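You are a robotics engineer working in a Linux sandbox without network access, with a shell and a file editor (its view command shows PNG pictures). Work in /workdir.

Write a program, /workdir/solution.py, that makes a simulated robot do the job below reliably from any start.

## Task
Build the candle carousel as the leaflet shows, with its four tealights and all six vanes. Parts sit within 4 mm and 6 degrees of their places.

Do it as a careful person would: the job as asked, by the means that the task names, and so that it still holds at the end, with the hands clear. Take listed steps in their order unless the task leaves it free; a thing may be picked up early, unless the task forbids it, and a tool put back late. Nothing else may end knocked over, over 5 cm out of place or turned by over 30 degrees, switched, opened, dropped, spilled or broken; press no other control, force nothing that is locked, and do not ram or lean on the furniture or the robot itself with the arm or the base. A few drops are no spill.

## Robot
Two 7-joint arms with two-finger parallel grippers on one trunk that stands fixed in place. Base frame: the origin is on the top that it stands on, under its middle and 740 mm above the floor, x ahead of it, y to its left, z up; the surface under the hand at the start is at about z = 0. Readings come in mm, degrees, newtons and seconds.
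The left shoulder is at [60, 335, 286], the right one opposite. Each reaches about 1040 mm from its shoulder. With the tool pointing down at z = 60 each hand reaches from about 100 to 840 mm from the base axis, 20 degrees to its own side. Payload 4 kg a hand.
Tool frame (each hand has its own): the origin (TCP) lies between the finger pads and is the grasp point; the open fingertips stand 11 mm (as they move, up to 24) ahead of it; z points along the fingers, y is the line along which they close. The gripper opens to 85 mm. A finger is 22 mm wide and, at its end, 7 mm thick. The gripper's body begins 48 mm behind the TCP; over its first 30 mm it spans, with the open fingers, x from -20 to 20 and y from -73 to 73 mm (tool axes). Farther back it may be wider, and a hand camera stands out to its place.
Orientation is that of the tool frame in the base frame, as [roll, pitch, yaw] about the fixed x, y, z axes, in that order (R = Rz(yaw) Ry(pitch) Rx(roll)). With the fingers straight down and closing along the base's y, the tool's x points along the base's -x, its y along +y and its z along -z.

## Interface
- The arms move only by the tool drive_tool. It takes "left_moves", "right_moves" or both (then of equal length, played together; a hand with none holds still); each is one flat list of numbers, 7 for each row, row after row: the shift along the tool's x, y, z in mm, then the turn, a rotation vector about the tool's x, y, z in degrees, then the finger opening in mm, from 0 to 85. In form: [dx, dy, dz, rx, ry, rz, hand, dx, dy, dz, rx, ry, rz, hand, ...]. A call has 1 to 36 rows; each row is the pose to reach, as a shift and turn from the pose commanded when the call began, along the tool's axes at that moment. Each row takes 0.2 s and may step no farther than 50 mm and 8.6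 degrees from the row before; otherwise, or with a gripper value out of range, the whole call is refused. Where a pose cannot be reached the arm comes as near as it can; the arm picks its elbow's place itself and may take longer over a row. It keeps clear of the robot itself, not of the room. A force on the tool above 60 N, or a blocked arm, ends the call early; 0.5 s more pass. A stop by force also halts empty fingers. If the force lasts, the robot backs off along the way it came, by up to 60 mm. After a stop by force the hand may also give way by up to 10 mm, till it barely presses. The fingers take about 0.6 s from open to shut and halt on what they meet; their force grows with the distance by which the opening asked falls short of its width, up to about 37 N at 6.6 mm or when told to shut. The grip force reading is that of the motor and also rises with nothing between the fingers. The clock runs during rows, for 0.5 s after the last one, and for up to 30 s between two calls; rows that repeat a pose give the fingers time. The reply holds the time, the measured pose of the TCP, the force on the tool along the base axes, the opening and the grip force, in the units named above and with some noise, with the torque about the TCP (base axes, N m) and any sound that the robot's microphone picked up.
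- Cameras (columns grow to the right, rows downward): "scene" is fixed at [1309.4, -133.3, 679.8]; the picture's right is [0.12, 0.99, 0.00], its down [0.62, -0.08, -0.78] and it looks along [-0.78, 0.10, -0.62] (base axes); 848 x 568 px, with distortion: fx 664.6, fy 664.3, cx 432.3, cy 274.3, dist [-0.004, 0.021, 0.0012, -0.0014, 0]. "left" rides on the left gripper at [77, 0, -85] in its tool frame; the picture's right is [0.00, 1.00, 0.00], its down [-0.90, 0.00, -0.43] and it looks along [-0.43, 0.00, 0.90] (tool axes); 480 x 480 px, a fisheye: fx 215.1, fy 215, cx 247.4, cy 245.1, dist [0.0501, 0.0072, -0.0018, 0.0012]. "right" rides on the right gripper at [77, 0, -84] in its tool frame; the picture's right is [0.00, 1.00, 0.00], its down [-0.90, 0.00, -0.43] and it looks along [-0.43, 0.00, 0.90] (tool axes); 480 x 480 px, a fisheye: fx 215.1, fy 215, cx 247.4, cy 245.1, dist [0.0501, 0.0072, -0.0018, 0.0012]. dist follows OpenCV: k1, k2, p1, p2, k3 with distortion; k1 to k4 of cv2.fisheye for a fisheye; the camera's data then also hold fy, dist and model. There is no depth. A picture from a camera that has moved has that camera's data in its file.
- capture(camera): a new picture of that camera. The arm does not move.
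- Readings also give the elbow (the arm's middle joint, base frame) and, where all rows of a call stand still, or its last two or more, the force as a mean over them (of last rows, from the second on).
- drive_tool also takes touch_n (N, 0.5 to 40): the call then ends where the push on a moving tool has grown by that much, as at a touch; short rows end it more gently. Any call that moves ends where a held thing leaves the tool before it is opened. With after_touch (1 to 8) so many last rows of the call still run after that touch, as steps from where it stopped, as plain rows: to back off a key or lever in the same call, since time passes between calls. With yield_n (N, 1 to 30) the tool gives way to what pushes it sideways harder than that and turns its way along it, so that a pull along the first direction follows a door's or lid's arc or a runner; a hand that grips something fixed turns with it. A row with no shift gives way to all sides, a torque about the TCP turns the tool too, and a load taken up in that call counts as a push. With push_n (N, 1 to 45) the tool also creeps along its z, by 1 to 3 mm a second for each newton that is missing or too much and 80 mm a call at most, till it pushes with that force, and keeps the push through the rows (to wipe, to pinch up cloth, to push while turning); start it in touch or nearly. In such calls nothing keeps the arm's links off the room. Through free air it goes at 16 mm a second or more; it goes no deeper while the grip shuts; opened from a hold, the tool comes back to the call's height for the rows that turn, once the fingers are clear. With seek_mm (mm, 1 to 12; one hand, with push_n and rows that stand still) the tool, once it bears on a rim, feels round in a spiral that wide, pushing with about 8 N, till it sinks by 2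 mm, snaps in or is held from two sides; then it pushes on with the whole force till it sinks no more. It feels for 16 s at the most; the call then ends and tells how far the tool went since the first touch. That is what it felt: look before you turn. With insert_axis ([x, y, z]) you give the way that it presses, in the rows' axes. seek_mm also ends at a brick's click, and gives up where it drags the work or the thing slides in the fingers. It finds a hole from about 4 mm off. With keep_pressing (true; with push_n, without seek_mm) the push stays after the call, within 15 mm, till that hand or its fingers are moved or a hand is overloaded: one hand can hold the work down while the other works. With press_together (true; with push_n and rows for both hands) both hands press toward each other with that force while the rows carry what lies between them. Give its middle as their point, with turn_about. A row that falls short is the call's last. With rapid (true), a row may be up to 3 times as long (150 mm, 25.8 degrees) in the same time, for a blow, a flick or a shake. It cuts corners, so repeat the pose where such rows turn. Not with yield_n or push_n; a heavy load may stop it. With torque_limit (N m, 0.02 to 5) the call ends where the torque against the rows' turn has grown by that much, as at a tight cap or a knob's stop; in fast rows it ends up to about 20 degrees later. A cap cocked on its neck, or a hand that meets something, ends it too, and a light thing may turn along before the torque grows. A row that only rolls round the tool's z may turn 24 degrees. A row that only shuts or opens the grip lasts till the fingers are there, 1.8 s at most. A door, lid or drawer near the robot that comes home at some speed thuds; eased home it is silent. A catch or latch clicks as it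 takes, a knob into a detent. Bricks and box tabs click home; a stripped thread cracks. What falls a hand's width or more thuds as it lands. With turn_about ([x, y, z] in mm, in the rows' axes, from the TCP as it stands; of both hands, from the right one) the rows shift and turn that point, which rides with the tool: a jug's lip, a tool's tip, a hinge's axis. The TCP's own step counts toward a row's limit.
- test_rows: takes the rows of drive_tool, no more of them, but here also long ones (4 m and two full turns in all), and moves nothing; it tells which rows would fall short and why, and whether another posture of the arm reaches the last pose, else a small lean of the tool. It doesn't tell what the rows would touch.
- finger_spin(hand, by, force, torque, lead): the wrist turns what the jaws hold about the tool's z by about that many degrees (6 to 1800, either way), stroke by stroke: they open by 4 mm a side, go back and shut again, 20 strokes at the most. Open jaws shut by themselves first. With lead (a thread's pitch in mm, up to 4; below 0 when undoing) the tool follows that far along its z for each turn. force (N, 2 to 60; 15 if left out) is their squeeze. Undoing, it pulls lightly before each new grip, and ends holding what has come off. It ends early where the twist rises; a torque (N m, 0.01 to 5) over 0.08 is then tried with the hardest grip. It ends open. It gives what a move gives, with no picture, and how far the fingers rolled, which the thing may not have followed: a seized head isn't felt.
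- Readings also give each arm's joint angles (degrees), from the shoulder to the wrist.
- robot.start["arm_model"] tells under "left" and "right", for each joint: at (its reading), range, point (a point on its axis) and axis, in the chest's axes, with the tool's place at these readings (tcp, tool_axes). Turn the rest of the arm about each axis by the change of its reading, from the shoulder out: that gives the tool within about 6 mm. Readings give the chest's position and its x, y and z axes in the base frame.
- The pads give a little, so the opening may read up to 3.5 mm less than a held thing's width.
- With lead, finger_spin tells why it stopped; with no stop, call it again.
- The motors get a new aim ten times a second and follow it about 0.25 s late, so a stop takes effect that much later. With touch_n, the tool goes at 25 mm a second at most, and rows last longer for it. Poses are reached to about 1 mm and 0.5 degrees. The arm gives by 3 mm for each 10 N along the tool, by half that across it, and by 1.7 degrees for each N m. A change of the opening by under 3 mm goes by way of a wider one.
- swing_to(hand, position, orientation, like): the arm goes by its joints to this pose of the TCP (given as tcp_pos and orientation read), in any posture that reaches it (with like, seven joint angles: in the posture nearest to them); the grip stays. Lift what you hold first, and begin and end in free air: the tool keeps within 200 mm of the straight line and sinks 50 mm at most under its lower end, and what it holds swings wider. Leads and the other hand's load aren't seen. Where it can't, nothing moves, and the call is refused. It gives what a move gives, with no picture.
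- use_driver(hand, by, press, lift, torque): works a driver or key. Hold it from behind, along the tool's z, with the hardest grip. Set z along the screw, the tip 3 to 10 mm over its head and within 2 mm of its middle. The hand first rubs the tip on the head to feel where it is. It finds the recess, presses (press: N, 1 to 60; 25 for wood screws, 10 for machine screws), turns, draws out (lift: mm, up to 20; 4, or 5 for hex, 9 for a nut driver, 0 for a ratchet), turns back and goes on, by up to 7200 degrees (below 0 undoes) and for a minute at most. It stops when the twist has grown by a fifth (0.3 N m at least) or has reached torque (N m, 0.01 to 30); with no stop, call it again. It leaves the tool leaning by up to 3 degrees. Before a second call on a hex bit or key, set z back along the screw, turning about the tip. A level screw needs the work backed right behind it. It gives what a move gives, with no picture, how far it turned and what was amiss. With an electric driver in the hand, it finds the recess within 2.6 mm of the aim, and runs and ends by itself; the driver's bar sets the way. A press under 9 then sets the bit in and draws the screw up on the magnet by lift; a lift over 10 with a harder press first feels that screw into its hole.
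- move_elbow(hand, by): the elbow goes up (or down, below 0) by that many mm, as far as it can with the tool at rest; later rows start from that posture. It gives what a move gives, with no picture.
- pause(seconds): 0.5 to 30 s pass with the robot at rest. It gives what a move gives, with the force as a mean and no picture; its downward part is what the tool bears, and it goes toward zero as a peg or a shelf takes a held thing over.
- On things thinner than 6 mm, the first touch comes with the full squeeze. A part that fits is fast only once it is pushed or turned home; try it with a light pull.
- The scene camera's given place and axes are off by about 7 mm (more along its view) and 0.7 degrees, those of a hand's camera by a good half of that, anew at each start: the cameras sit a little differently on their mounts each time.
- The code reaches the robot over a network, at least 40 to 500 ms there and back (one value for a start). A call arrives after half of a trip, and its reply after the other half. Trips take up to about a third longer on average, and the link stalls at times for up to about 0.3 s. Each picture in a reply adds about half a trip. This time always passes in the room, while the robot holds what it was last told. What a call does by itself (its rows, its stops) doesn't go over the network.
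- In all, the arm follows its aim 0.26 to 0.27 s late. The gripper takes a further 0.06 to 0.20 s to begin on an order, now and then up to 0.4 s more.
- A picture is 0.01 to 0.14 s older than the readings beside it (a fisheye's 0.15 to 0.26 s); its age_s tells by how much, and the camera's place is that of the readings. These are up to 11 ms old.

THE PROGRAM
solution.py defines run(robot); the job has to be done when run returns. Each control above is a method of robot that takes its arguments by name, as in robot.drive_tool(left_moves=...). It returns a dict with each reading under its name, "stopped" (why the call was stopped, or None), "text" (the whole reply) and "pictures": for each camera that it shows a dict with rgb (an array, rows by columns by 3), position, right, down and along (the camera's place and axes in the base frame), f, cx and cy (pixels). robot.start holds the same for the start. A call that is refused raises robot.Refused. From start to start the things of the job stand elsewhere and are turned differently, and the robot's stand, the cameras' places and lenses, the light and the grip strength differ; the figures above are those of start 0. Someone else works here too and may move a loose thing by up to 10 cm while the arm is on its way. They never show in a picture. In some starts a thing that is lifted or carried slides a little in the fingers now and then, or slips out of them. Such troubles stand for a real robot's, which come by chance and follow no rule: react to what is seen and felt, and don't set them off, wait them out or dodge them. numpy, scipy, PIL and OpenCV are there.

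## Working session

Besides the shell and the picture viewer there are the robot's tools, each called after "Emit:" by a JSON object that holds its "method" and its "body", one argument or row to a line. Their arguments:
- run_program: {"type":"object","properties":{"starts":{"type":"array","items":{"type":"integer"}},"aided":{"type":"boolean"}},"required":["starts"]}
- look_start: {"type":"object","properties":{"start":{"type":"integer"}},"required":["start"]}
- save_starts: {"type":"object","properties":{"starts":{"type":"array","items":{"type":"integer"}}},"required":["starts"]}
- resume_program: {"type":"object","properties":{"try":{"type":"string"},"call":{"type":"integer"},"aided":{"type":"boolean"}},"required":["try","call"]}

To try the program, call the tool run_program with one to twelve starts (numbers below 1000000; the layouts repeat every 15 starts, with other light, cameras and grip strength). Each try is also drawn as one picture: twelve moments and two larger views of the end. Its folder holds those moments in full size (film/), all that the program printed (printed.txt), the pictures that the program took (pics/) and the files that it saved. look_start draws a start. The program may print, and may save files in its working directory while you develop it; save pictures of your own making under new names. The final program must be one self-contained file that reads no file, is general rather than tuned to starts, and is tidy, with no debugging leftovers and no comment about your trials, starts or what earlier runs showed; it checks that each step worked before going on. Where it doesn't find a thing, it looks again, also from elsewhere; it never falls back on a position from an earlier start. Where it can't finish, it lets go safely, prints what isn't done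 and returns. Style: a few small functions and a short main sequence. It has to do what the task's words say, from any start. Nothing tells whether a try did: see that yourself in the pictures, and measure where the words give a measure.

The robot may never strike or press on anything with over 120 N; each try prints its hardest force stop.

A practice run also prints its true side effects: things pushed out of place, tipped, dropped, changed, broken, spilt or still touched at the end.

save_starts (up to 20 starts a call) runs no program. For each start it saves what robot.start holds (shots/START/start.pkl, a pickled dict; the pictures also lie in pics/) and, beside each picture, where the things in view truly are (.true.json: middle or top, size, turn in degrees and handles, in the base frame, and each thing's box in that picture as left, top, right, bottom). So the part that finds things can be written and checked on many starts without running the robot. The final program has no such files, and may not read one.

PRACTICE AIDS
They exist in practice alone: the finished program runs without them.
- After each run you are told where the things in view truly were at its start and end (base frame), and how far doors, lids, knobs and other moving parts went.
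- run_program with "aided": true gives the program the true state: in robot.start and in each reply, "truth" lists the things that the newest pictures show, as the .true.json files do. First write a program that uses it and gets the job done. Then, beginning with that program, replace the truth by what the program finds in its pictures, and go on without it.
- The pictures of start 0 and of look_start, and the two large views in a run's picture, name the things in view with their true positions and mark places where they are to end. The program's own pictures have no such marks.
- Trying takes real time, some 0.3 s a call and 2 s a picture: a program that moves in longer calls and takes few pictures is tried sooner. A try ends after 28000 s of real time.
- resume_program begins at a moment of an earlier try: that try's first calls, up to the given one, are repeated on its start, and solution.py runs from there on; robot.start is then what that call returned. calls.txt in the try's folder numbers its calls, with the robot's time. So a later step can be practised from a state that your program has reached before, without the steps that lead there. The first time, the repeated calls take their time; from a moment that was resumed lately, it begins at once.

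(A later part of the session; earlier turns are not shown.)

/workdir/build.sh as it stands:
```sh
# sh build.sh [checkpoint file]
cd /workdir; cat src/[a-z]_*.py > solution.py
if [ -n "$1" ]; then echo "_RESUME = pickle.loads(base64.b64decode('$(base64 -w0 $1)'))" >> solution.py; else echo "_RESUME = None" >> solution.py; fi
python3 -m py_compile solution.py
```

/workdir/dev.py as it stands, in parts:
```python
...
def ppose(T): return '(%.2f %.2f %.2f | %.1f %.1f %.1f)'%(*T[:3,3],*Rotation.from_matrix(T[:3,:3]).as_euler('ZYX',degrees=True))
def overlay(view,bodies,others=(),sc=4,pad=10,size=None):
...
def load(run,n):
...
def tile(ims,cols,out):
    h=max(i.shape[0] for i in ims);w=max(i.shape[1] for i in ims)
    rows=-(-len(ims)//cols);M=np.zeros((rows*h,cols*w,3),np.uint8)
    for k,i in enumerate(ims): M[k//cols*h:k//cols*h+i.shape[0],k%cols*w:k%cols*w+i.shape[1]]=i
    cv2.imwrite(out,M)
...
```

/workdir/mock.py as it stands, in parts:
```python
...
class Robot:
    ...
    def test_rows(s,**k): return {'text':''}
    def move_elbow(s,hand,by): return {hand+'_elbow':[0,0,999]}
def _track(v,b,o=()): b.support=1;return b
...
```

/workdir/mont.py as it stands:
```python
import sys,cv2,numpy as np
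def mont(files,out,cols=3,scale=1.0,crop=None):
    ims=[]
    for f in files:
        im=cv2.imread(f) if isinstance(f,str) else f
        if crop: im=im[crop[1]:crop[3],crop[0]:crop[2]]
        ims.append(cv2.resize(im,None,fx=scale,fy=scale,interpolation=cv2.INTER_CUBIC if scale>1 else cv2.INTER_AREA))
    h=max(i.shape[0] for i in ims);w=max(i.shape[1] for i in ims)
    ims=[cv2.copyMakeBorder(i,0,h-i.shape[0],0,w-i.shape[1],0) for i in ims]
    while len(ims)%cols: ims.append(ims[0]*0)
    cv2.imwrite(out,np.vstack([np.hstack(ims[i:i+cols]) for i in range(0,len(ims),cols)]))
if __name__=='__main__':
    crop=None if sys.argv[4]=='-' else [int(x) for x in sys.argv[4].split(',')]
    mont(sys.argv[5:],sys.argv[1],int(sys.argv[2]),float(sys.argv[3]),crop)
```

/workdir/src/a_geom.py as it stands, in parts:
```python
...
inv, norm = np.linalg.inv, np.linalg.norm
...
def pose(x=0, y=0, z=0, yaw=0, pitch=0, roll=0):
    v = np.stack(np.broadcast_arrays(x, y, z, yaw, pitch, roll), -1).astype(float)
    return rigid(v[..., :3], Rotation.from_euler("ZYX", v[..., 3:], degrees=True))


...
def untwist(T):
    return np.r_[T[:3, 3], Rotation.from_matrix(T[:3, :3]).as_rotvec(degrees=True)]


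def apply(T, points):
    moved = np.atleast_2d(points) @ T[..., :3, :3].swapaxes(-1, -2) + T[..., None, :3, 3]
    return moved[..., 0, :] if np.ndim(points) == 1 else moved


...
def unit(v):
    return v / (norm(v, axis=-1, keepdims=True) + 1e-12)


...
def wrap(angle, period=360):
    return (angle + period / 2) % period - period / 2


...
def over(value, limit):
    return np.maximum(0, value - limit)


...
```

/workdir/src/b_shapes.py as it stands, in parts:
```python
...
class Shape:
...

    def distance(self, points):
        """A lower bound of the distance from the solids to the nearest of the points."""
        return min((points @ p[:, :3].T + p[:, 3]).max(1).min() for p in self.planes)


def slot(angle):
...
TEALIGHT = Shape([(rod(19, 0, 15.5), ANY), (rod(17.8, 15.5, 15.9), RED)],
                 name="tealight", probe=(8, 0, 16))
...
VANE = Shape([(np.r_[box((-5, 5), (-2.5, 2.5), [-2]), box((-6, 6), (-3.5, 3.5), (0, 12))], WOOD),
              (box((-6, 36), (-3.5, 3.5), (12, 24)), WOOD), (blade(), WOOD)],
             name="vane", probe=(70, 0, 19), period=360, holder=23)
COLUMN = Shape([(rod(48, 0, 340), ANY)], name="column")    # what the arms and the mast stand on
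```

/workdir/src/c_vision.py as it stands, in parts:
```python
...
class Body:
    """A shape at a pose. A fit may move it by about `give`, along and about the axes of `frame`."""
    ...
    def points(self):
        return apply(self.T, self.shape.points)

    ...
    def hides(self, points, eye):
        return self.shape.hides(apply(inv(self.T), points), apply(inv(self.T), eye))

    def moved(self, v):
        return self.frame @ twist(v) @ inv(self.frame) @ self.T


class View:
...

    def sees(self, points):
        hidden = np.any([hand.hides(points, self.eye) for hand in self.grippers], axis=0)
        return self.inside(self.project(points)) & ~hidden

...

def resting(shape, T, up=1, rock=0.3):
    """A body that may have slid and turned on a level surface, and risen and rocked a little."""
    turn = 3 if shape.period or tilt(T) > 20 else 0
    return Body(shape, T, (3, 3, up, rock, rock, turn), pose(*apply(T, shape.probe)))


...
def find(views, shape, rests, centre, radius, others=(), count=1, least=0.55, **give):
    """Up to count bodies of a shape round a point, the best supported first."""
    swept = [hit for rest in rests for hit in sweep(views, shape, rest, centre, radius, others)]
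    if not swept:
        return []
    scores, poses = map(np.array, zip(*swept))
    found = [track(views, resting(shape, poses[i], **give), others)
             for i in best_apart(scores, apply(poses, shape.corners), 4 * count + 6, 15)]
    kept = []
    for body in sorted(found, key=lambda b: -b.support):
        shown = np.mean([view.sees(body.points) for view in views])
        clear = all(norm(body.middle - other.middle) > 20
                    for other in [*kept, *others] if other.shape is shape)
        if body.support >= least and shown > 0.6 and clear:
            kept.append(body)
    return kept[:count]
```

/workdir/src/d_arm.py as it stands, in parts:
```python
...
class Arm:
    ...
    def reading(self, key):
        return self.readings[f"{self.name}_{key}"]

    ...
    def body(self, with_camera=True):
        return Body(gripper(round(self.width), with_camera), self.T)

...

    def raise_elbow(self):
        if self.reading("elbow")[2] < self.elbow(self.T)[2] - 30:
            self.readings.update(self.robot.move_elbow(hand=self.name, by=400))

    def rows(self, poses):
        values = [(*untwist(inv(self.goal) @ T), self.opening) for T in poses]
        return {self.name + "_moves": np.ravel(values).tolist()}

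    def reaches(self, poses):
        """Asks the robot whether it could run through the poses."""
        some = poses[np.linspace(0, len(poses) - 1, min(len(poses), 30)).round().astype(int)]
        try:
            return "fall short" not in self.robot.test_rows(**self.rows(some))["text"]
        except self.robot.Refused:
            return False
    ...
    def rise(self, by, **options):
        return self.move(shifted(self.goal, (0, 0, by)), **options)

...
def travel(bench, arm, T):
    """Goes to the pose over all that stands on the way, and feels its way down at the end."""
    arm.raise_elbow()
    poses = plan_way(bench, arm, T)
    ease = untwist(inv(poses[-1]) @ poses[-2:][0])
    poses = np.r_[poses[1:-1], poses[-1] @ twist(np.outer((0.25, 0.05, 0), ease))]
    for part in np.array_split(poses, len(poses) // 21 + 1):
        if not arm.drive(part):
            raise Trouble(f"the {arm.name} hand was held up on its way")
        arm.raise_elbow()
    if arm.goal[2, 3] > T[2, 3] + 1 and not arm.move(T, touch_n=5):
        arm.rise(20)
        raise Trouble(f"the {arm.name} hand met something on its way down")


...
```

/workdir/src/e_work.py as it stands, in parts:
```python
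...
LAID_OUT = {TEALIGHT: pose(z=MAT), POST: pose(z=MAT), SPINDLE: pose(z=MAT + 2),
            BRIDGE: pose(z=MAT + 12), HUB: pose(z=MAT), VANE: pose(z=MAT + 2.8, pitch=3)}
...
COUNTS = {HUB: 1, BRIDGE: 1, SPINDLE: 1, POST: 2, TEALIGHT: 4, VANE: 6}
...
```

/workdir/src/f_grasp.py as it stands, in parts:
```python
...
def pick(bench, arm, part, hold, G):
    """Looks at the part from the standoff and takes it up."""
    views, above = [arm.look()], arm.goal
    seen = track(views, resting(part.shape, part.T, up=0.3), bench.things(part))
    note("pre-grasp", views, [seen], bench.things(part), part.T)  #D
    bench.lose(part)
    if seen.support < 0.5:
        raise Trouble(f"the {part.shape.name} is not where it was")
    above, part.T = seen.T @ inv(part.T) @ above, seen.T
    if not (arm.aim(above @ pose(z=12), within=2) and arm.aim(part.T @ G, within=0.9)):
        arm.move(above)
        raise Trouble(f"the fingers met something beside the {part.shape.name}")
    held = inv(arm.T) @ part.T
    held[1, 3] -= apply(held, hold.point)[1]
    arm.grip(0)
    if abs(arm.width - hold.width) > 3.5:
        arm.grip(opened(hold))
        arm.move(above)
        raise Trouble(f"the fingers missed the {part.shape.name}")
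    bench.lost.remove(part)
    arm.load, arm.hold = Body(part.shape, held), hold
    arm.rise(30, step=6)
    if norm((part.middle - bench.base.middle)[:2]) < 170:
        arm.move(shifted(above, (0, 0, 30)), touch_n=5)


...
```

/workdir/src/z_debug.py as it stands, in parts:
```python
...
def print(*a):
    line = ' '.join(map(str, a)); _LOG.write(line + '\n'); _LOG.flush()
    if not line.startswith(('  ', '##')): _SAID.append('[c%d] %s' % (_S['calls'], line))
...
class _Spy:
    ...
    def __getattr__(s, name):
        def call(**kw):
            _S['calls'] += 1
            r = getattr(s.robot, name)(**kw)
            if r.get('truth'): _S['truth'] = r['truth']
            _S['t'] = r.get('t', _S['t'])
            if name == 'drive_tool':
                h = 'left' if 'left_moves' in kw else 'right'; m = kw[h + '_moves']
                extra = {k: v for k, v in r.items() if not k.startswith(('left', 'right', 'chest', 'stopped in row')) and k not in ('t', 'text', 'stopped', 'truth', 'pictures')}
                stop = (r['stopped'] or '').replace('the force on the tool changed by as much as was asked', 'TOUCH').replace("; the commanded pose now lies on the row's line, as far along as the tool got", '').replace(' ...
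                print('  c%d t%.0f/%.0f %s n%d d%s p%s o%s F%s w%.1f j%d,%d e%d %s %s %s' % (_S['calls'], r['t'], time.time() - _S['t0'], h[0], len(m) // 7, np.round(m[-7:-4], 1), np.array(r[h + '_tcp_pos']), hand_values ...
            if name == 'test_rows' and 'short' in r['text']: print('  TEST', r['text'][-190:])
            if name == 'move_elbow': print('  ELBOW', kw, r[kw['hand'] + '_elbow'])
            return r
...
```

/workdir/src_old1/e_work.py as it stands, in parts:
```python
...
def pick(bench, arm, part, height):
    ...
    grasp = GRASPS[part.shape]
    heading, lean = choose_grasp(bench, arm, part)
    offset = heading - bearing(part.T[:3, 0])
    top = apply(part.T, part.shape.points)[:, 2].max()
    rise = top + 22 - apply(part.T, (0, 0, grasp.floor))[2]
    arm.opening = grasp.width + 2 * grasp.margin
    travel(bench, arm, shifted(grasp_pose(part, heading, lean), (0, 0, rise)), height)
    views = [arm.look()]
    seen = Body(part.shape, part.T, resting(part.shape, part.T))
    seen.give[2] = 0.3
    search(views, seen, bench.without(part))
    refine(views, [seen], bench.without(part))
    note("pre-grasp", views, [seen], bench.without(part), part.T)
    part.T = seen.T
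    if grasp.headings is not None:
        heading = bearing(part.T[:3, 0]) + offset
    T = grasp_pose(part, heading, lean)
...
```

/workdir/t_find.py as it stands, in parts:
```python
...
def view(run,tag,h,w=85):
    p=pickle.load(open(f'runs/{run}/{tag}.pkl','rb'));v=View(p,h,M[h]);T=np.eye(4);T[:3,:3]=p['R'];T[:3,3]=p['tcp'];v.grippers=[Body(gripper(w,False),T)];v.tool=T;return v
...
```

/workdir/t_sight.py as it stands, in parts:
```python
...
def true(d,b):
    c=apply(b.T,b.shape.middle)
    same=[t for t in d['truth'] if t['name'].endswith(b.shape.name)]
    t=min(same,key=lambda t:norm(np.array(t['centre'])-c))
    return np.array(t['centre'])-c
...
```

Emit:
{"method": "run_program", "body": {
  "starts": [1,2,9,14],
  "aided": true
}}

```text
start 1: the program ran to its end; ended at 411 s after 315 calls; force stops 0; side effects: none; picture: runs/014_start1/film.png
truly, at the start (base frame, mm): carousel base middle [517.0, 12.0, 21.0], turned 133.0 degrees; carousel vane middle [800.0, -122.0, 22.0], turned -37.0 degrees; carousel vane middle [772.0, -159.0, 22.0], turned -37.0 degrees; carousel vane middle [745.0, -195.0, 22.0], turned -37.0 degrees; carousel vane middle [717.0, -232.0, 22.0], turned -37.0 degrees; carousel vane middle [689.0, -269.0, 22.0], turned -37.0 degrees; carousel vane middle [661.0, -305.0, 22.0], turned -37.0 degrees; carousel tealight middle [705.0, -63.0, 17.0], turned 143.0 degrees; carousel tealight middle [663.0, -118.0, 17.0], turned 143.0 degrees; carousel tealight middle [621.0, -174.0, 17.0], turned 143.0 degrees; carousel tealight middle [578.0, -230.0, 17.0], turned 143.0 degrees; carousel post middle [147.0, 236.0, 81.0], turned 128.0 degrees; carousel post middle [206.0, 282.0, 81.0], turned 128.0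 degrees; carousel spindle middle [206.0, 168.0, 96.0], turned 128.0 degrees; carousel bridge middle [370.0, 193.0, 27.0], turned -142.0 degrees; carousel hub middle [320.0, 281.0, 32.0], turned 128.0 degrees
truly, at the end (base frame, mm): carousel base middle [517.0, 12.0, 21.0], turned 133.0 degrees; carousel vane middle [800.0, -122.0, 22.0], turned -37.0 degrees; carousel vane middle [772.0, -159.0, 22.0], turned -37.0 degrees; carousel vane middle [745.0, -195.0, 22.0], turned -37.0 degrees; carousel vane middle [717.0, -232.0, 22.0], turned -37.0 degrees; carousel vane middle [689.0, -269.0, 22.0], turned -37.0 degrees; carousel vane middle [661.0, -305.0, 22.0], turned -37.0 degrees; carousel tealight middle [441.0, 7.0, 28.0], turned -38.0 degrees; carousel tealight middle [509.0, -63.0, 28.0], turned 36.0 degrees; carousel tealight middle [526.0, 88.0, 28.0], turned -39.0 degrees; carousel tealight middle [593.0, 17.0, 28.0], turned 36.0 degrees; carousel post middle [147.0, 237.0, 81.0], turned 128.0 degrees; carousel post middle [311.0, 28.0, 72.0], turned -29.0 degrees; carousel spindle middle [206.0, 169.0, 96.0], turned 128.0 degrees; carousel bridge middle [369.0, 194.0, 27.0], turned -142.0 degrees; carousel hub middle [320.0, 282.0, 32.0], turned 128.0 degrees
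[c165] the left hand finds no way; [c206] the right hand finds no way; [c224] the right hand finds no way; [c242] the right hand finds no way; [c261] the right hand finds no way; [c279] the right hand finds no way; [c297] the right hand finds no way; [c315] the right hand finds no way; [c315] Not finished: a post could not be fitted | sim 407 real 944

start 2: the program ran to its end; ended at 82 s after 49 calls; force stops 0; side effects: none; picture: runs/014_start2/film.png
truly, at the start (base frame, mm): carousel base middle [494.0, -39.0, 21.0], turned 133.0 degrees; carousel vane middle [822.0, -198.0, 22.0], turned -42.0 degrees; carousel vane middle [791.0, -232.0, 22.0], turned -42.0 degrees; carousel vane middle [760.0, -266.0, 22.0], turned -42.0 degrees; carousel vane middle [729.0, -300.0, 22.0], turned -42.0 degrees; carousel vane middle [699.0, -334.0, 22.0], turned -42.0 degrees; carousel vane middle [668.0, -368.0, 22.0], turned -42.0 degrees; carousel tealight middle [733.0, -130.0, 17.0], turned 138.0 degrees; carousel tealight middle [686.0, -182.0, 17.0], turned 138.0 degrees; carousel tealight middle [639.0, -234.0, 17.0], turned 138.0 degrees; carousel tealight middle [592.0, -286.0, 17.0], turned 138.0 degrees; carousel post middle [172.0, 154.0, 81.0], turned 151.0 degrees; carousel post middle [209.0, 219.0, 81.0], turned 151.0 degrees; carousel spindle middle [253.0, 114.0, 96.0], turned 151.0 degrees; carousel bridge middle [394.0, 201.0, 27.0], turned -119.0 degrees; carousel hub middle [315.0, 263.0, 32.0], turned 151.0 degrees
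truly, at the end (base frame, mm): carousel base middle [494.0, -39.0, 21.0], turned 133.0 degrees; carousel vane middle [822.0, -198.0, 22.0], turned -42.0 degrees; carousel vane middle [791.0, -232.0, 22.0], turned -42.0 degrees; carousel vane middle [760.0, -266.0, 22.0], turned -42.0 degrees; carousel vane middle [729.0, -300.0, 22.0], turned -42.0 degrees; carousel vane middle [699.0, -334.0, 22.0], turned -42.0 degrees; carousel vane middle [668.0, -368.0, 22.0], turned -42.0 degrees; carousel tealight middle [733.0, -130.0, 17.0], turned 138.0 degrees; carousel tealight middle [686.0, -182.0, 17.0], turned 138.0 degrees; carousel tealight middle [639.0, -234.0, 17.0], turned 138.0 degrees; carousel tealight middle [592.0, -286.0, 17.0], turned 138.0 degrees; carousel post middle [172.0, 154.0, 81.0], turned 151.0 degrees; carousel post middle [209.0, 219.0, 81.0], turned 151.0 degrees; carousel spindle middle [253.0, 114.0, 96.0], turned 151.0 degrees; carousel bridge middle [394.0, 201.0, 27.0], turned -119.0 degrees; carousel hub middle [315.0, 263.0, 32.0], turned 151.0 degrees
[c49] Not finished: the right hand finds no way | sim 79 real 136

start 9: the program ran to its end; ended at 218 s after 188 calls; force stops 0; side effects: spin light is still touched; picture: runs/014_start9/film.png
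truly, at the start (base frame, mm): carousel base middle [477.0, 32.0, 21.0], turned 163.0 degrees; carousel vane middle [811.0, -153.0, 22.0], turned -41.0 degrees; carousel vane middle [781.0, -188.0, 22.0], turned -41.0 degrees; carousel vane middle [750.0, -222.0, 22.0], turned -41.0 degrees; carousel vane middle [720.0, -257.0, 22.0], turned -41.0 degrees; carousel vane middle [690.0, -292.0, 22.0], turned -41.0 degrees; carousel vane middle [660.0, -327.0, 22.0], turned -41.0 degrees; carousel tealight middle [720.0, -87.0, 17.0], turned 139.0 degrees; carousel tealight middle [674.0, -140.0, 17.0], turned 139.0 degrees; carousel tealight middle [628.0, -193.0, 17.0], turned 139.0 degrees; carousel tealight middle [582.0, -246.0, 17.0], turned 139.0 degrees; carousel post middle [70.0, 199.0, 81.0], turned 135.0 degrees; carousel post middle [123.0, 252.0, 81.0], turned 135.0 degrees; carousel spindle middle [137.0, 139.0, 96.0], turned 135.0 degrees; carousel bridge middle [296.0, 186.0, 27.0], turned -135.0 degrees; carousel hub middle [236.0, 267.0, 32.0], turned 135.0 degrees
truly, at the end (base frame, mm): carousel base middle [477.0, 32.0, 21.0], turned 163.0 degrees; carousel vane middle [811.0, -153.0, 22.0], turned -41.0 degrees; carousel vane middle [781.0, -188.0, 22.0], turned -41.0 degrees; carousel vane middle [750.0, -222.0, 22.0], turned -41.0 degrees; carousel vane middle [720.0, -257.0, 22.0], turned -41.0 degrees; carousel vane middle [690.0, -292.0, 22.0], turned -41.0 degrees; carousel vane middle [660.0, -327.0, 22.0], turned -41.0 degrees; carousel tealight middle [720.0, -88.0, 47.0], turned 139.0 degrees; carousel tealight middle [674.0, -140.0, 17.0], turned 139.0 degrees; carousel tealight middle [628.0, -193.0, 17.0], turned 139.0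 degrees; carousel tealight middle [582.0, -246.0, 17.0], turned 139.0 degrees; carousel post middle [70.0, 199.0, 81.0], turned 135.0 degrees; carousel post middle [123.0, 252.0, 81.0], turned 135.0 degrees; carousel spindle middle [137.0, 139.0, 96.0], turned 135.0 degrees; carousel bridge middle [296.0, 186.0, 27.0], turned -135.0 degrees; carousel hub middle [236.0, 267.0, 32.0], turned 135.0 degrees
[c76] the right hand finds no way; [c92] the right hand finds no way; [c108] the right hand finds no way; [c124] the right hand finds no way; [c140] the right hand finds no way; [c156] the right hand finds no way; [c172] the right hand finds no way; [c188] the right hand finds no way; [c188] Not finished: a tealight could not be fitted | sim 169 real 618

start 14: the program ran to its end; ended at 7 s after 16 calls; force stops 0; side effects: none; picture: runs/014_start14/film.png
truly, at the start (base frame, mm): carousel base middle [485.0, 74.0, 21.0], turned 129.0 degrees; carousel vane middle [848.0, -223.0, 22.0], turned -52.0 degrees; carousel vane middle [812.0, -252.0, 22.0], turned -52.0 degrees; carousel vane middle [776.0, -280.0, 22.0], turned -52.0 degrees; carousel vane middle [740.0, -308.0, 22.0], turned -52.0 degrees; carousel vane middle [704.0, -337.0, 22.0], turned -52.0 degrees; carousel vane middle [667.0, -365.0, 22.0], turned -52.0 degrees; carousel tealight middle [772.0, -142.0, 17.0], turned 128.0 degrees; carousel tealight middle [717.0, -185.0, 17.0], turned 128.0 degrees; carousel tealight middle [662.0, -228.0, 17.0], turned 128.0 degrees; carousel tealight middle [606.0, -271.0, 17.0], turned 128.0 degrees; carousel post middle [117.0, 229.0, 81.0], turned 137.0 degrees; carousel post middle [168.0, 284.0, 81.0], turned 137.0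 degrees; carousel spindle middle [187.0, 172.0, 96.0], turned 137.0 degrees; carousel bridge middle [344.0, 224.0, 27.0], turned -133.0 degrees; carousel hub middle [281.0, 303.0, 32.0], turned 137.0 degrees
truly, at the end (base frame, mm): carousel base middle [485.0, 74.0, 21.0], turned 129.0 degrees; carousel vane middle [848.0, -223.0, 22.0], turned -52.0 degrees; carousel vane middle [812.0, -252.0, 22.0], turned -52.0 degrees; carousel vane middle [776.0, -280.0, 22.0], turned -52.0 degrees; carousel vane middle [740.0, -308.0, 22.0], turned -52.0 degrees; carousel vane middle [704.0, -337.0, 22.0], turned -52.0 degrees; carousel vane middle [667.0, -365.0, 22.0], turned -52.0 degrees; carousel tealight middle [772.0, -142.0, 17.0], turned 128.0 degrees; carousel tealight middle [717.0, -185.0, 17.0], turned 128.0 degrees; carousel tealight middle [662.0, -228.0, 17.0], turned 128.0 degrees; carousel tealight middle [606.0, -271.0, 17.0], turned 128.0 degrees; carousel post middle [117.0, 229.0, 81.0], turned 137.0 degrees; carousel post middle [168.0, 284.0, 81.0], turned 137.0 degrees; carousel spindle middle [187.0, 172.0, 96.0], turned 137.0 degrees; carousel bridge middle [344.0, 224.0, 27.0], turned -133.0 degrees; carousel hub middle [281.0, 303.0, 32.0], turned 137.0 degrees
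[c16] Not finished: the right hand finds no way | sim 0 real 35
```

```bash
cd /workdir && for s in 1 2 9 14; do echo "=== $s"; f=runs/014_start$s/log.txt; n=$(grep -n 'finds no way' $f | head -1 | cut -d: -f1); head -n $n $f | grep -v 'way refused' | grep -v TEST | tail -4 | cut -c1-230;  head -n $n $f | grep TEST | tail -16 | sed -E 's/.*\(row/(row/' | cut -c1-150 | awk 'NR%5==1'; done
```

```text
=== 1
  c147 t279/476 l n1 d[-0.1  0.7  0.1] p[204.7 282.7 129. ] o[-165.2  -16.2   -0.6] F[0.5 0.  0.7] w33.7 j45,-13 e700 touch_n=4  
  c148 t280/478 l n1 d[-0.  0.  0.] p[204.8 282.3 129. ] o[-165.3  -16.2   -0.2] F[ 0.2 -1.3  0.8] w14.0 j45,-12 e698   
  c149 t282/481 l n5 d[ -8.4  -0.2 -28.8] p[204.7 282.9 159.6] o[-165.2  -16.2   -0.6] F[-0.3 -0.3 -0.1] w14.0 j53,-15 e707   
the left hand finds no way
(row 28: joint 7 at its end (1 is at the shoulder); short by 43.0 mm and 1.0 degrees; another posture of the arm reaches the last pose)
(row 29: joint 7 at its end (1 is at the shoulder); short by 1.0 mm and 11.0 degrees; another posture of the arm reaches the last pose)
(row 29: joint 7 at its end (1 is at the shoulder); short by 0.0 mm and 11.0 degrees; another posture of the arm reaches the last pose)
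(row 29: joint 7 at its end (1 is at the shoulder); short by 0.0 mm and 11.0 degrees; another posture of the arm reaches the last pose)
=== 2
  c30 t77/123 r n11 d[223.6  97.9 196.7] p[516.4 -46.6 134.7] o[-20.2  19.7   0.1] F[ 0.4 -0.8  0.1] w85.1 j89,103 e449   
  ELBOW {'hand': 'right', 'by': 400} [442.5, -349.6, 450.6]
  ELBOW {'hand': 'right', 'by': 400} [442.5, -349.6, 450.6]
Not finished: the right hand finds no way
(row 14: joint 1 at its end (1 is at the shoulder); short by 5.0 mm and 6.0 degrees; another posture of the arm reaches the last pose)
(row 12: joint 1 at its end (1 is at the shoulder); short by 9.0 mm and 3.0 degrees; another posture of the arm reaches the last pose)
(row 10: joint 1 at its end (1 is at the shoulder); short by 7.0 mm and 6.0 degrees; another posture of the arm reaches the last pose)
(row 9: joint 1 at its end (1 is at the shoulder); short by 3.0 mm and 3.0 degrees; another posture of the arm reaches the last pose)
=== 9
  c58 t166/261 r n1 d[ 0.   0.2 -0.4] p[718.8 -87.6  37. ] o[135.2  -0.4  -1.7] F[-0.4  0.1 -0.2] w54.1 j76,-52 e420 touch_n=4  
  c59 t168/263 r n1 d[0. 0. 0.] p[718.7 -87.6  36.7] o[135.2  -0.4  -1.6] F[-0.3  0.1 -0.1] w37.9 j76,-52 e421   
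  c60 t169/267 r n5 d[ -0.1  -0.9 -30. ] p[718.9 -87.5  66.1] o[135.2  -0.4  -1.6] F[-0.4  0.4  0.2] w37.9 j79,-52 e431   
the right hand finds no way
(row 23: joint 7 at its end (1 is at the shoulder); short by 1.0 mm and 46.0 degrees; another posture of the arm reaches the last pose)
(row 23: joint 7 at its end (1 is at the shoulder); short by 1.0 mm and 41.0 degrees; another posture of the arm reaches the last pose)
(row 23: joint 7 at its end (1 is at the shoulder); short by 2.0 mm and 40.0 degrees; another posture of the arm reaches the last pose)
(row 22: joint 7 at its end (1 is at the shoulder); short by 2.0 mm and 50.0 degrees; another posture of the arm reaches the last pose)
=== 14
Not finished: the right hand finds no way
(row 20: joint 6, 7 at its end (1 is at the shoulder); short by 7.0 mm and 97.0 degrees; another posture of the arm reaches the last pose)
(row 19: joint 6, 7 at its end (1 is at the shoulder); short by 4.0 mm and 114.0 degrees; another posture of the arm reaches the last pose)
(row 19: joint 6, 7 at its end (1 is at the shoulder); short by 5.0 mm and 123.0 degrees; another posture of the arm reaches the last pose)
(row 20: joint 6, 7 at its end (1 is at the shoulder); short by 1.0 mm and 126.0 degrees; another posture of the arm reaches the last pose)
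```

```bash
cd /workdir && python3 - <<'E'
p='src/d_arm.py'; s=open(p).read()
s=s.replace('''    def rows(self, poses):
        values = [(*untwist(inv(self.goal) @ T), self.opening) for T in poses]
        return {self.name + "_moves": np.ravel(values).tolist()}
''','''    def rows(self, poses):
        """The moves through the poses; their turns run on past half a turn."""
        values = [np.zeros(7)]
        for T in poses:
            row = np.r_[untwist(inv(self.goal) @ T), self.opening]
            if norm(row[3:6] - values[-1][3:6]) > 180:
                row[3:6] -= 360 * unit(row[3:6])
            values.append(row)
        return {self.name + "_moves": np.ravel(values[1:]).tolist()}
''')
s=s.replace('''    def raise_elbow(self):
''','''    def unfold(self):
        """Swings an arm whose shoulder is turned round into the usual posture, high above the table."""
        first, second, third, *others = self.reading("joint angles")
        if second < 0 and abs(first) > 110 and self.rise(over(340, self.goal[2, 3])):
            self.readings.update(self.robot.swing_to(
                hand=self.name, position=self.reading("tcp_pos"), orientation=self.reading("orientation"),
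                like=[wrap(first + 180), -second, wrap(third + 180), *others]))
            self.goal = self.T

    def raise_elbow(self):
''')
s=s.replace('''    arm.raise_elbow()
    poses = plan_way''','''    arm.unfold()
    arm.raise_elbow()
    poses = plan_way''')
open(p,'w').write(s)
p='src/z_debug.py'; s=open(p).read()
s=s.replace("j%d,%d e%d","j%s e%d").replace("r[h + '_joint angles'][5], r[h + '_joint angles'][6],","','.join('%d' % a for a in r[h + '_joint angles']),")
s=s.replace("            if name == 'move_elbow'","            if name == 'swing_to': print('  SWING', r['t'], r[kw['hand'] + '_joint angles'], r[kw['hand'] + '_tcp_pos'], r['stopped'])\n            if name == 'move_elbow'")
open(p,'w').write(s)
p='mock.py'; s=open(p).read()
s=s.replace("    def move_elbow","    def swing_to(s,hand,like,**k): s.r[hand+'_joint angles']=like; return s.r\n    def move_elbow")
open(p,'w').write(s)
E
sh build.sh && python3 mock.py 2; grep '##' runs/014_start1/log.txt | cut -c1-250 | head -60
```

```text
## plan tealight right True cost 24 ((0, 0, 12), array([  1.,  -1.,  30., -45.,   5.,  -0.]), array([ 733., -128.,   39.,   93.,    5.,   -0.]))
## short 0.0, off [0. 0. 0.]
## plan tealight right True cost 20 ((0, 0, 12), array([ -0.,  -0.,  29., -60.,   0.,   0.]), array([ 686., -182.,   38.,   78.,    0.,    0.]))
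## short 0.0, off [ 0. -0.  0.]
## plan tealight right True cost 25 ((0, 0, 12), array([ 1.,  1., 30., 45.,  5.,  0.]), array([ 637., -234.,   39., -177.,    5.,    0.]))
## short 0.0, off [ 0. -0. -0.]
## plan tealight right True cost 16 ((0, 0, 12), array([ -0.,  -0.,  29., -15.,   0.,   0.]), array([ 592., -286.,   38.,  123.,    0.,    0.]))
## short 0.0, off [0. 0. 0.]
## plan post left True cost 5 ((0, 0, 114), array([ -0.,   1., 123., -90.,  -5.,   0.]), array([172., 153., 132.,  61.,  -5.,   0.]))
## short 0.0, off [0. 0. 0.]
## pressed short 0.0
## plan post left True cost 10 ((0, 0, 114), array([  -2.,   -0.,  124., -165.,   10.,    0.]), array([211., 219., 133., -14.,  10.,   0.]))
## short 0.0, off [ 0. -0.  0.]
## pressed short 0.0
## plan spindle left True cost 0 ((0, 0, 150), array([ -0.,  -0., 155., -30.,   0.,   0.]), array([253., 114., 166., 121.,   0.,   0.]))
## short 0.0, off [-0. -0.  0.]
## plan bridge left True cost 24 ((0, 0, 6), array([  0.,   0.,  25., 180.,   0.,   0.]), array([394., 201.,  46.,  61.,   0.,   0.]))
## short 0.0, off [ 0. -0. -0.]
## short 0.0, off [-0.  0.  0.]
## pressed short 0.0
## plan hub left True cost 2 ((0, 0, 12), array([  -0.,    0.,   24., -150.,    0.,    0.]), array([315., 263.,  33.,  31.,   0.,   0.]))
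## short 0.0, off [-0.  0.  0.]
## pressed short 0.0
## plan vane right True cost 45 ((11, 0, 19), array([  6.,  -0.,  39.,  -0., -15.,  -0.]), array([ 793., -172.,   51.,  -42.,  -12.,    0.]))
## short 0.0, off [ 0. -0.  0.]
## pressed short 0.0
## plan vane right True cost 36 ((11, 0, 19), array([ 9., -0., 38.,  0., -5., -0.]), array([ 765., -208.,   50.,  -42.,   -2.,    0.]))
## short 0.0, off [-0. -0.  0.]
## pressed short 0.0
## plan vane right True cost 36 ((11, 0, 19), array([11., -0., 37., -0.,  0.,  0.]), array([ 735., -243.,   49.,  -42.,    3.,    0.]))
## short 0.0, off [-0. -0.  0.]
## pressed short 0.0
## plan vane right True cost 62 ((11, 0, 19), array([ 9., -0., 38.,  0., -5., -0.]), array([ 703., -276.,   50.,  -42.,   -2.,    0.]))
## short 0.0, off [-0. -0. -0.]
## pressed short 0.0
## plan vane right True cost 42 ((11, 0, 19), array([11., -0., 37., -0.,  0.,  0.]), array([ 674., -311.,   49.,  -42.,    3.,    0.]))
## short 0.0, off [ 0. -0. -0.]
## pressed short 0.0
## plan vane right True cost 50 ((11, 0, 19), array([11., -0., 37., -0.,  0.,  0.]), array([ 643., -345.,   49.,  -42.,    3.,    0.]))
## short 0.0, off [-0.  0.  0.]
## pressed short 0.0
2 15 15 rows 274 1810 strain 4 [] 21s
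## base [n1] | base (519.8 9.4 -4.2 | 133.2 -0.0 -0.0) s0.94 TRUE d[-2.8  2.6  4.2] y133 t0
## calibrate (-0.2 2.6 -5.7 | 0.0 0.5 -0.3) [n2] | base (516.3 13.0 0.3 | 133.4 0.0 -0.0) s0.94 TRUE d[ 0.7 -1.  -0.3] y133 t0
## scan [n3] | hub (320.1 282.6 6.4 | 8.7 -0.1 -0.8) s0.94 TRUE d[-0.  -1.9  2.6] y128 t0
## scan [n4] | bridge (368.9 194.2 20.6 | 38.0 0.0 0.0) s0.91 TRUE d[ 1.1 -1.2  0.4] y-142 t0
## scan [n5] | spindle (205.1 168.4 9.0 | -0.0 -0.4 0.3) s0.79 TRUE d[1.4 0.  2. ] y128 t0
## scan [n6] | post (204.0 284.9 5.2 | 0.0 0.3 0.5) s0.80 TRUE d[ 1.6 -2.3  4.3] y128 t0 | post (37.1 297.4 11.6 | -0.0 -0.3 0.2) s0.77 TRUE d[110.3 -61.2  -2.1] y128 t0
## calibrate (-1.2 2.5 -0.7 | -0.0 0.1 -0.5) [n7] | base (517.0 12.2 0.4 | 133.3 0.1 -0.0) s0.95 TRUE d[-0.  -0.2 -0.4] y133 t0
## scan [n8] | tealight (705.5 -61.5 8.9 | -0.0 0.0 -0.0) s0.94 TRUE d[-0.5 -1.5  0.2] y143 t0 | tealight (620.5 -173.4 9.0 | -0.0 -0.0 0.0) s0.93 TRUE d[ 0.5 -0.6  0. ] y143 t0 | tealight (577.6 -229.4 8.8 | -0.0 -0.0 0.0) s0.93 TRUE d[ 0.4 -0.6  0.
## scan [n9] | vane (735.6 -128.8 8.6 | -36.6 4.9 0.9) s0.96 TRUE d[-1.2 -2.1  5. ] y-37 t4 | vane (761.8 -93.2 11.7 | -37.4 3.0 -0.0) s0.95 TRUE d[ 1.2 -0.5  0.5] y-37 t4 | vane (706.1 -166.1 11.8 | -37.2 3.0 -0.0) s0.93 TRUE d[ 1.8 -0.8  0.3] y-37 
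## CHECKPOINT call 49: 
## plan tealight right True cost 21 ((0, 0, 12), array([  -0.,    0.,   29., -165.,    0.,    0.]), array([ 705.,  -61.,   38., -165.,   -0.,    0.]))
## pre-grasp [n10] | tealight (705.3 -62.3 8.9 | -0.0 0.0 -0.0) s0.89 TRUE d[-0.3 -0.7  0.2] y143 t0 was (705.5 -61.5 8.9 | -0.0 0.0 -0.0)
## sight [n11] | tealight (441.0 8.4 36.4 | 177.7 1.1 -0.3) s0.86 TRUE d[ 1.2 -0.3 -1.3] y-39 t0 | base (516.8 12.9 0.3 | 133.7 0.1 0.0) s0.70 TRUE d[ 0.2 -0.9 -0.3] y133 t0 was (441.6 7.5 35.6 | 178.3 -0.1 -0.0)
## short 1.0, off [0.8 0.3 1. ]
## released [n12] | tealight (441.1 8.3 20.6 | 178.6 -0.1 -1.4) s0.84 TRUE d[-0.1 -1.1 -0.6] y-38 t0 was (441.8 8.3 21.2 | 178.6 0.3 -0.2)
## CHECKPOINT call 73: tealight
## plan tealight right True cost 17 ((0, 0, 12), array([ -0.,   0.,  29., -90.,   0.,   0.]), array([ 663., -118.,   38.,  -90.,    0.,   -0.]))
## pre-grasp [n13] | tealight (662.9 -118.1 9.0 | -0.0 0.0 -0.0) s0.88 TRUE d[0.1 0.1 0. ] y143 t0 was (663.1 -117.9 9.0 | 0.0 0.0 0.0)
## sight [n14] | tealight (507.8 -62.6 35.4 | -106.2 -0.1 -0.7) s0.91 TRUE d[ 0.1 -0.3 -0.4] y37 t0 | base (516.8 12.6 0.1 | 133.5 0.1 0.1) s0.75 TRUE d[ 0.3 -0.6 -0.1] y133 t0 was (508.7 -63.1 34.3 | -106.2 -0.1 0.3)
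## short 1.2, off [-0.1  0.6  1.2]
## released [n15] | tealight (508.7 -62.4 20.6 | -106.5 1.2 -0.9) s0.90 TRUE d[ 0.3 -0.4 -0.5] y36 t0 was (508.0 -62.3 21.4 | -106.5 -0.2 0.1)
## CHECKPOINT call 93: tealight tealight
## plan tealight right True cost 22 ((0, 0, 12), array([  -2.,   -0.,   30., -165.,    5.,    0.]), array([ 619., -174.,   39., -165.,    5.,   -0.]))
## pre-grasp [n16] | tealight (620.5 -173.5 9.1 | -0.0 0.0 -0.0) s0.96 TRUE d[ 0.5 -0.5 -0. ] y143 t0 was (620.5 -173.4 9.0 | -0.0 -0.0 0.0)
## sight [n17] | tealight (524.8 89.2 34.2 | 178.4 0.9 -0.1) s0.85 TRUE d[ 0.3 -1.2 -0.2] y-39 t0 | base (517.1 12.6 0.1 | 133.5 0.2 0.1) s0.72 TRUE d[-0.  -0.7 -0.1] y133 t0 was (525.1 88.6 34.0 | 178.4 0.0 -0.0)
## short 1.0, off [0.4 0.5 1. ]
## released [n18] | tealight (526.0 89.1 19.9 | 178.4 -0.6 -1.1) s0.89 TRUE d[-0.1 -0.9  0.1] y-39 t0 was (526.0 88.7 20.8 | 178.4 -0.1 0.1)
## CHECKPOINT call 116: tealight tealight tealight
## plan tealight right True cost 16 ((0, 0, 12), array([ -0.,  -0.,  29., -60.,   0.,   0.]), array([ 578., -229.,   38.,  -60.,   -0.,    0.]))
## pre-grasp [n19] | tealight (578.3 -229.4 8.9 | 0.0 -0.0 -0.0) s0.87 TRUE d[-0.3 -0.6  0.2] y143 t0 was (577.6 -229.4 8.8 | -0.0 -0.0 0.0)
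## sight [n20] | tealight (591.8 17.4 35.4 | -107.1 -0.5 -0.9) s0.90 TRUE d[ 0.1 -0.5 -0.4] y36 t1 | base (517.1 12.3 0.3 | 133.4 0.3 0.1) s0.72 TRUE d[-0.  -0.4 -0.3] y133 t0 was (592.3 17.1 34.3 | -106.3 -0.3 0.1)
## short 0.9, off [0.3 0.3 0.9]
## released [n21] | tealight (593.1 17.8 21.4 | -106.9 0.0 -0.2) s0.91 TRUE d[-0.1 -0.8 -1.3] y36 t0 was (593.1 17.2 21.4 | -106.9 -0.4 0.3)
## CHECKPOINT call 137: tealight tealight tealight tealight
## plan post left True cost 16 ((0, 0, 114), array([   3.,    1.,  124., -165.,  -15.,    0.]), array([ 207.,  285.,  129., -165.,  -15.,   -1.]))
## pre-grasp [n22] | post (198.9 281.4 5.1 | -0.0 1.2 0.0) s0.86 TRUE d[5.6 0.6 4.4] y128 t0 was (204.0 284.9 5.2 | 0.0 0.3 0.5)
## way refused
## way refused
## way refused
## way refused
## way refused
## way refused
## way refused
## way refused
## way refused
## way refused
## way refused
## way refused
## way refused
## way refused
## way refused
## way refused
## locate [n23] | post (309.9 29.3 -0.3 | -0.0 -0.0 0.0) s0.91 TRUE d[ 1.1 -1.3  0.8] y-29 t0 | post (241.5 -77.4 14.9 | 130.6 88.9 169.3) s0.62 TRUE d[ 13.6 150.   58.5] y-29 t0 | post (258.4 -78.4 30.4 | 138.7 88.7 178.2) s0.54 TRUE d[ -2.5 151.9  
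## locate [n24] | post (309.8 29.3 0.9 | 0.0 -0.0 0.0) s0.88 TRUE d[ 1.2 -1.2 -0.4] y-29 t0
## plan post left True cost 0 ((0, 0, 114), array([  -0.,    0.,  122., -120.,    0.,    0.]), array([ 310.,   29.,  123., -120.,    0.,   -0.]))
## way refused
## way refused
## way refused
## way refused
## way refused
```

```bash
cd /workdir && python3 - <<'E'
from dev import *
d=load('014_start1',6)
ims=[overlay(v,d['bodies'],d['others'],size=520,pad=40) for v in d['views']]
d=load('014_start1',22)
ims+=[overlay(v,d['bodies'],d['others'],size=520,pad=40) for v in d['views']]
tile(ims,3,'v/a.png')
print([ppose(v.T) for v in d['views']])
E
```

```text
['(320.06 316.41 264.49 | -75.0 0.1 138.9)']
```

View /workdir/v/a.png

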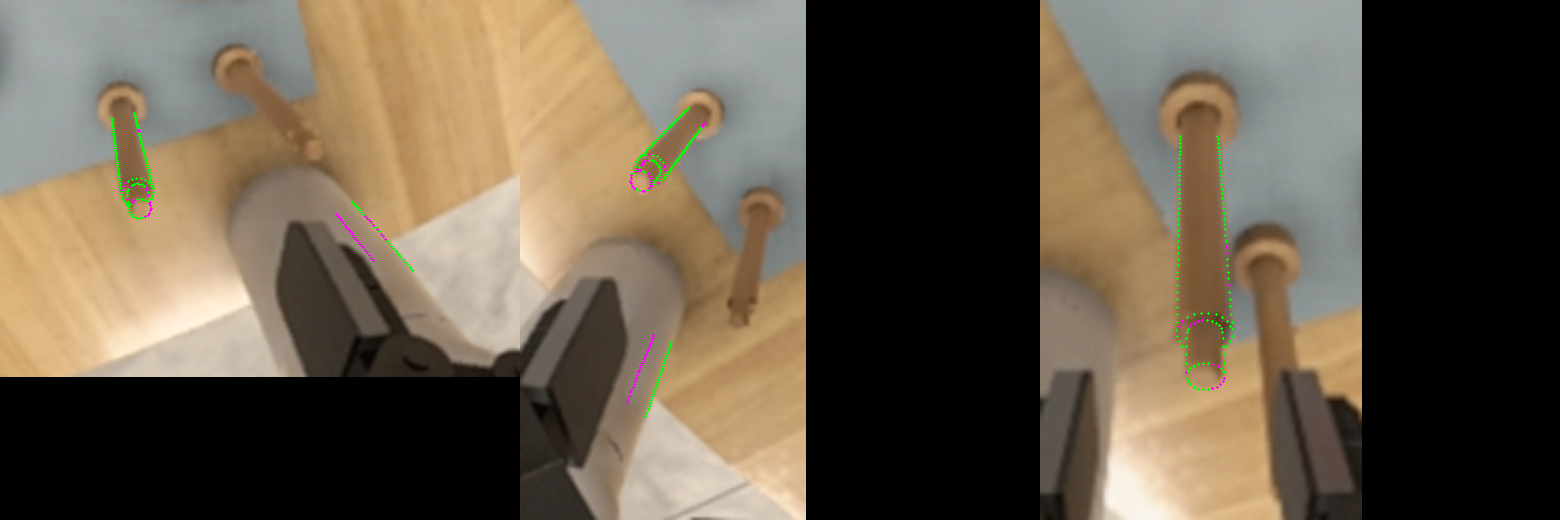

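```bash
cd /workdir && python3 - <<'E'
p='src/c_vision.py'; s=open(p).read()
s=s.replace('''    def sees(self, points):
        hidden = np.any([hand.hides(points, self.eye) for hand in self.grippers], axis=0)
''','''    def sees(self, points, others=()):
        hidden = np.any([body.hides(points, self.eye) for body in [*others, *self.grippers]], axis=0)
''')
s=s.replace("def resting(shape, T, up=1, rock=0.3):","def resting(shape, T, up=0.1, rock=0.1):")
a=s.index('        shown = np.mean([view.sees(body.points)'); b=s.index('            kept.append(body)')
s=s[:a]+'''        shown = np.mean([view.sees(body.points[::3], others) for view in views])
        clear = all(norm(body.middle - other.middle) > 20 and other.distance(body.points) > -6
                    for other in [*kept, *others])
        if body.support >= least and shown > 0.6 and clear:
'''+s[b:]
s=s.replace('''    def moved(self, v):
''','''    def distance(self, points):
        return self.shape.distance(apply(inv(self.T), points))

    def moved(self, v):
''')
open(p,'w').write(s)
p='src/f_grasp.py'; s=open(p).read()
s=s.replace("resting(part.shape, part.T, up=0.3)","resting(part.shape, part.T)")
open(p,'w').write(s)
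E
cat > t_scan.py <<'E'
from dev import *
import sys,time,json
def truth(start):
    t=json.load(open(glob.glob('shots/%d/pics/*scene*.true.json'%(start%15))[0]));return t if isinstance(t,list) else t['things']
for run in sys.argv[1:]:
    st=int(run.split('start')[1]);tr=truth(st)
    cols=[Body(COLUMN,pose(*xy)) for xy in ((0,0),(60,335),(60,-335))]
    for f in sorted(glob.glob('runs/%s/n0[01]*.pkl'%run)):
        n=int(f[-7:-4]);d=load(run,n)
        if d['text']!='scan' or not d['bodies']: continue
        sh=d['bodies'][0].shape;t=time.time()
        pt=(700,-220) if sh in (TEALIGHT,VANE) else (250,220)
        fs=find(d['views'],sh,[LAID_OUT[sh]],pt,260,d['others']+cols,COUNTS[sh]+2,0.4)
        print(run,n,sh.name,'%.0fs'%(time.time()-t),end=' ')
        for b in fs:
            c=min((np.array(x['centre'])-b.middle for x in tr if x['name'].endswith(sh.name)),key=norm)
            print('%.2f%s'%(b.support,c.round()if norm(c)<15 else 'X'),end=' ')
        print()
E
python3 t_scan.py 014_start1 014_start9 014_start2; grep '##' runs/014_start9/log.txt | head -9 | cut -c1-200
```

```text
014_start1 3 hub 6s 0.95[ 0. -1. -0.] 
014_start1 4 bridge 15s 0.92[ 1. -1. -0.] 0.45X 0.40X 
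014_start1 5 spindle 9s 0.78[ 1. -0.  0.] 
014_start1 6 post 7s 0.76[ 1. -1.  1.] 0.65[-0. -1.  1.] 0.56X 0.44X 
014_start1 8 tealight 0s 0.94[-0. -1.  0.] 0.93[ 0. -1.  0.] 0.92[ 0. -1.  0.] 0.91[-0. -0.  0.] 
014_start1 9 vane 34s 0.95[ 1. -0.  0.] 0.95[ 1. -1.  0.] 0.93[ 2. -1.  0.] 0.92[ 1. -1.  0.] 0.85[ 1. -1.  0.] 0.83[ 1. -2.  0.] 0.62X 0.62X 
014_start9 3 hub 6s 0.95[-0.  1. -0.] 
014_start9 4 bridge 17s 0.96[-1.  1.  0.] 
014_start9 5 spindle 9s 0.88[-1.  0.  0.] 
014_start9 6 post 8s 0.90[-1.  0.  0.] 0.76[-2.  1.  0.] 0.49X 
014_start9 8 tealight 2s 0.94[-0. -0. -0.] 0.93[ 0. -0.  0.] 0.89[-0. -1.  0.] 0.88[-0.  0.  0.] 
014_start9 9 vane 33s 0.93[ 2. -1.  0.] 0.92[ 2. -0.  0.] 0.90[ 1. -1.  0.] 0.88[ 1. -1.  0.] 0.86[ 1. -2.  0.] 0.86[ 1. -2.  1.] 0.66X 0.60X 
014_start2 3 hub 7s 0.96[-0. -0.  1.] 
014_start2 4 bridge 13s 0.92[-0.  0. -0.] 0.46X 0.41X 
014_start2 5 spindle 9s 0.88[-1.  0.  0.] 
014_start2 6 post 9s 0.83[-1.  0.  1.] 0.76[-2. -0. -0.] 0.42X 
## base [n1] | base (475.5 27.0 -0.1 | 162.5 0.0 -0.1) s0.98 TRUE d[1.5 5.  0.1] y163 t0
## calibrate (-1.8 2.4 0.5 | -0.2 -0.1 -0.2) [n2] | base (477.0 30.7 -0.6 | 162.7 0.0 -0.1) s0.93 TRUE d[0.1 1.3 0.6] y163 t0
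## scan [n3] | hub (235.8 266.4 8.0 | 15.4 1.0 1.7) s0.96 TRUE d[-0.3  1.1  1. ] y135 t0
## scan [n4] | bridge (296.5 184.7 20.6 | 45.0 -0.0 -0.0) s0.95 TRUE d[-0.5  1.3  0.4] y-135 t0
## scan [n5] | spindle (137.9 138.9 10.6 | 0.0 0.1 0.1) s0.87 TRUE d[-1.1  0.2  0.4] y135 t0
## scan [n6] | post (70.2 198.7 8.6 | 0.0 0.0 0.1) s0.89 TRUE d[-0.2  0.3  0.9] y135 t0 | post (18.9 306.0 9.0 | -0.0 0.0 -0.0) s0.88 TRUE d[104.1 -54.    0.5] y135 t0
## calibrate (2.6 -2.0 3.0 | -0.1 -0.3 -0.2) [n7] | base (476.6 31.6 0.3 | 162.8 0.0 -0.1) s0.93 TRUE d[ 0.5  0.4 -0.3] y163 t0
## scan [n8] | tealight (720.6 -85.9 7.5 | -0.0 -1.1 1.4) s0.94 TRUE d[-0.5 -0.9  1.5] y139 t0 | tealight (627.7 -192.9 8.9 | -0.0 -0.0 0.0) s0.93 TRUE d[ 0.3 -0.1  0.2] y139 t0 | tealight (580.4 -245
## scan [n9] | vane (743.9 -156.0 12.3 | -41.1 2.9 0.4) s0.94 TRUE d[ 2.1 -1.4 -0.2] y-41 t4 | vane (773.7 -122.3 12.8 | -40.5 3.7 -0.3) s0.91 TRUE d[ 1.7 -0.4 -0.1] y-41 t4 | vane (713.9 -191.0 11.5 
```

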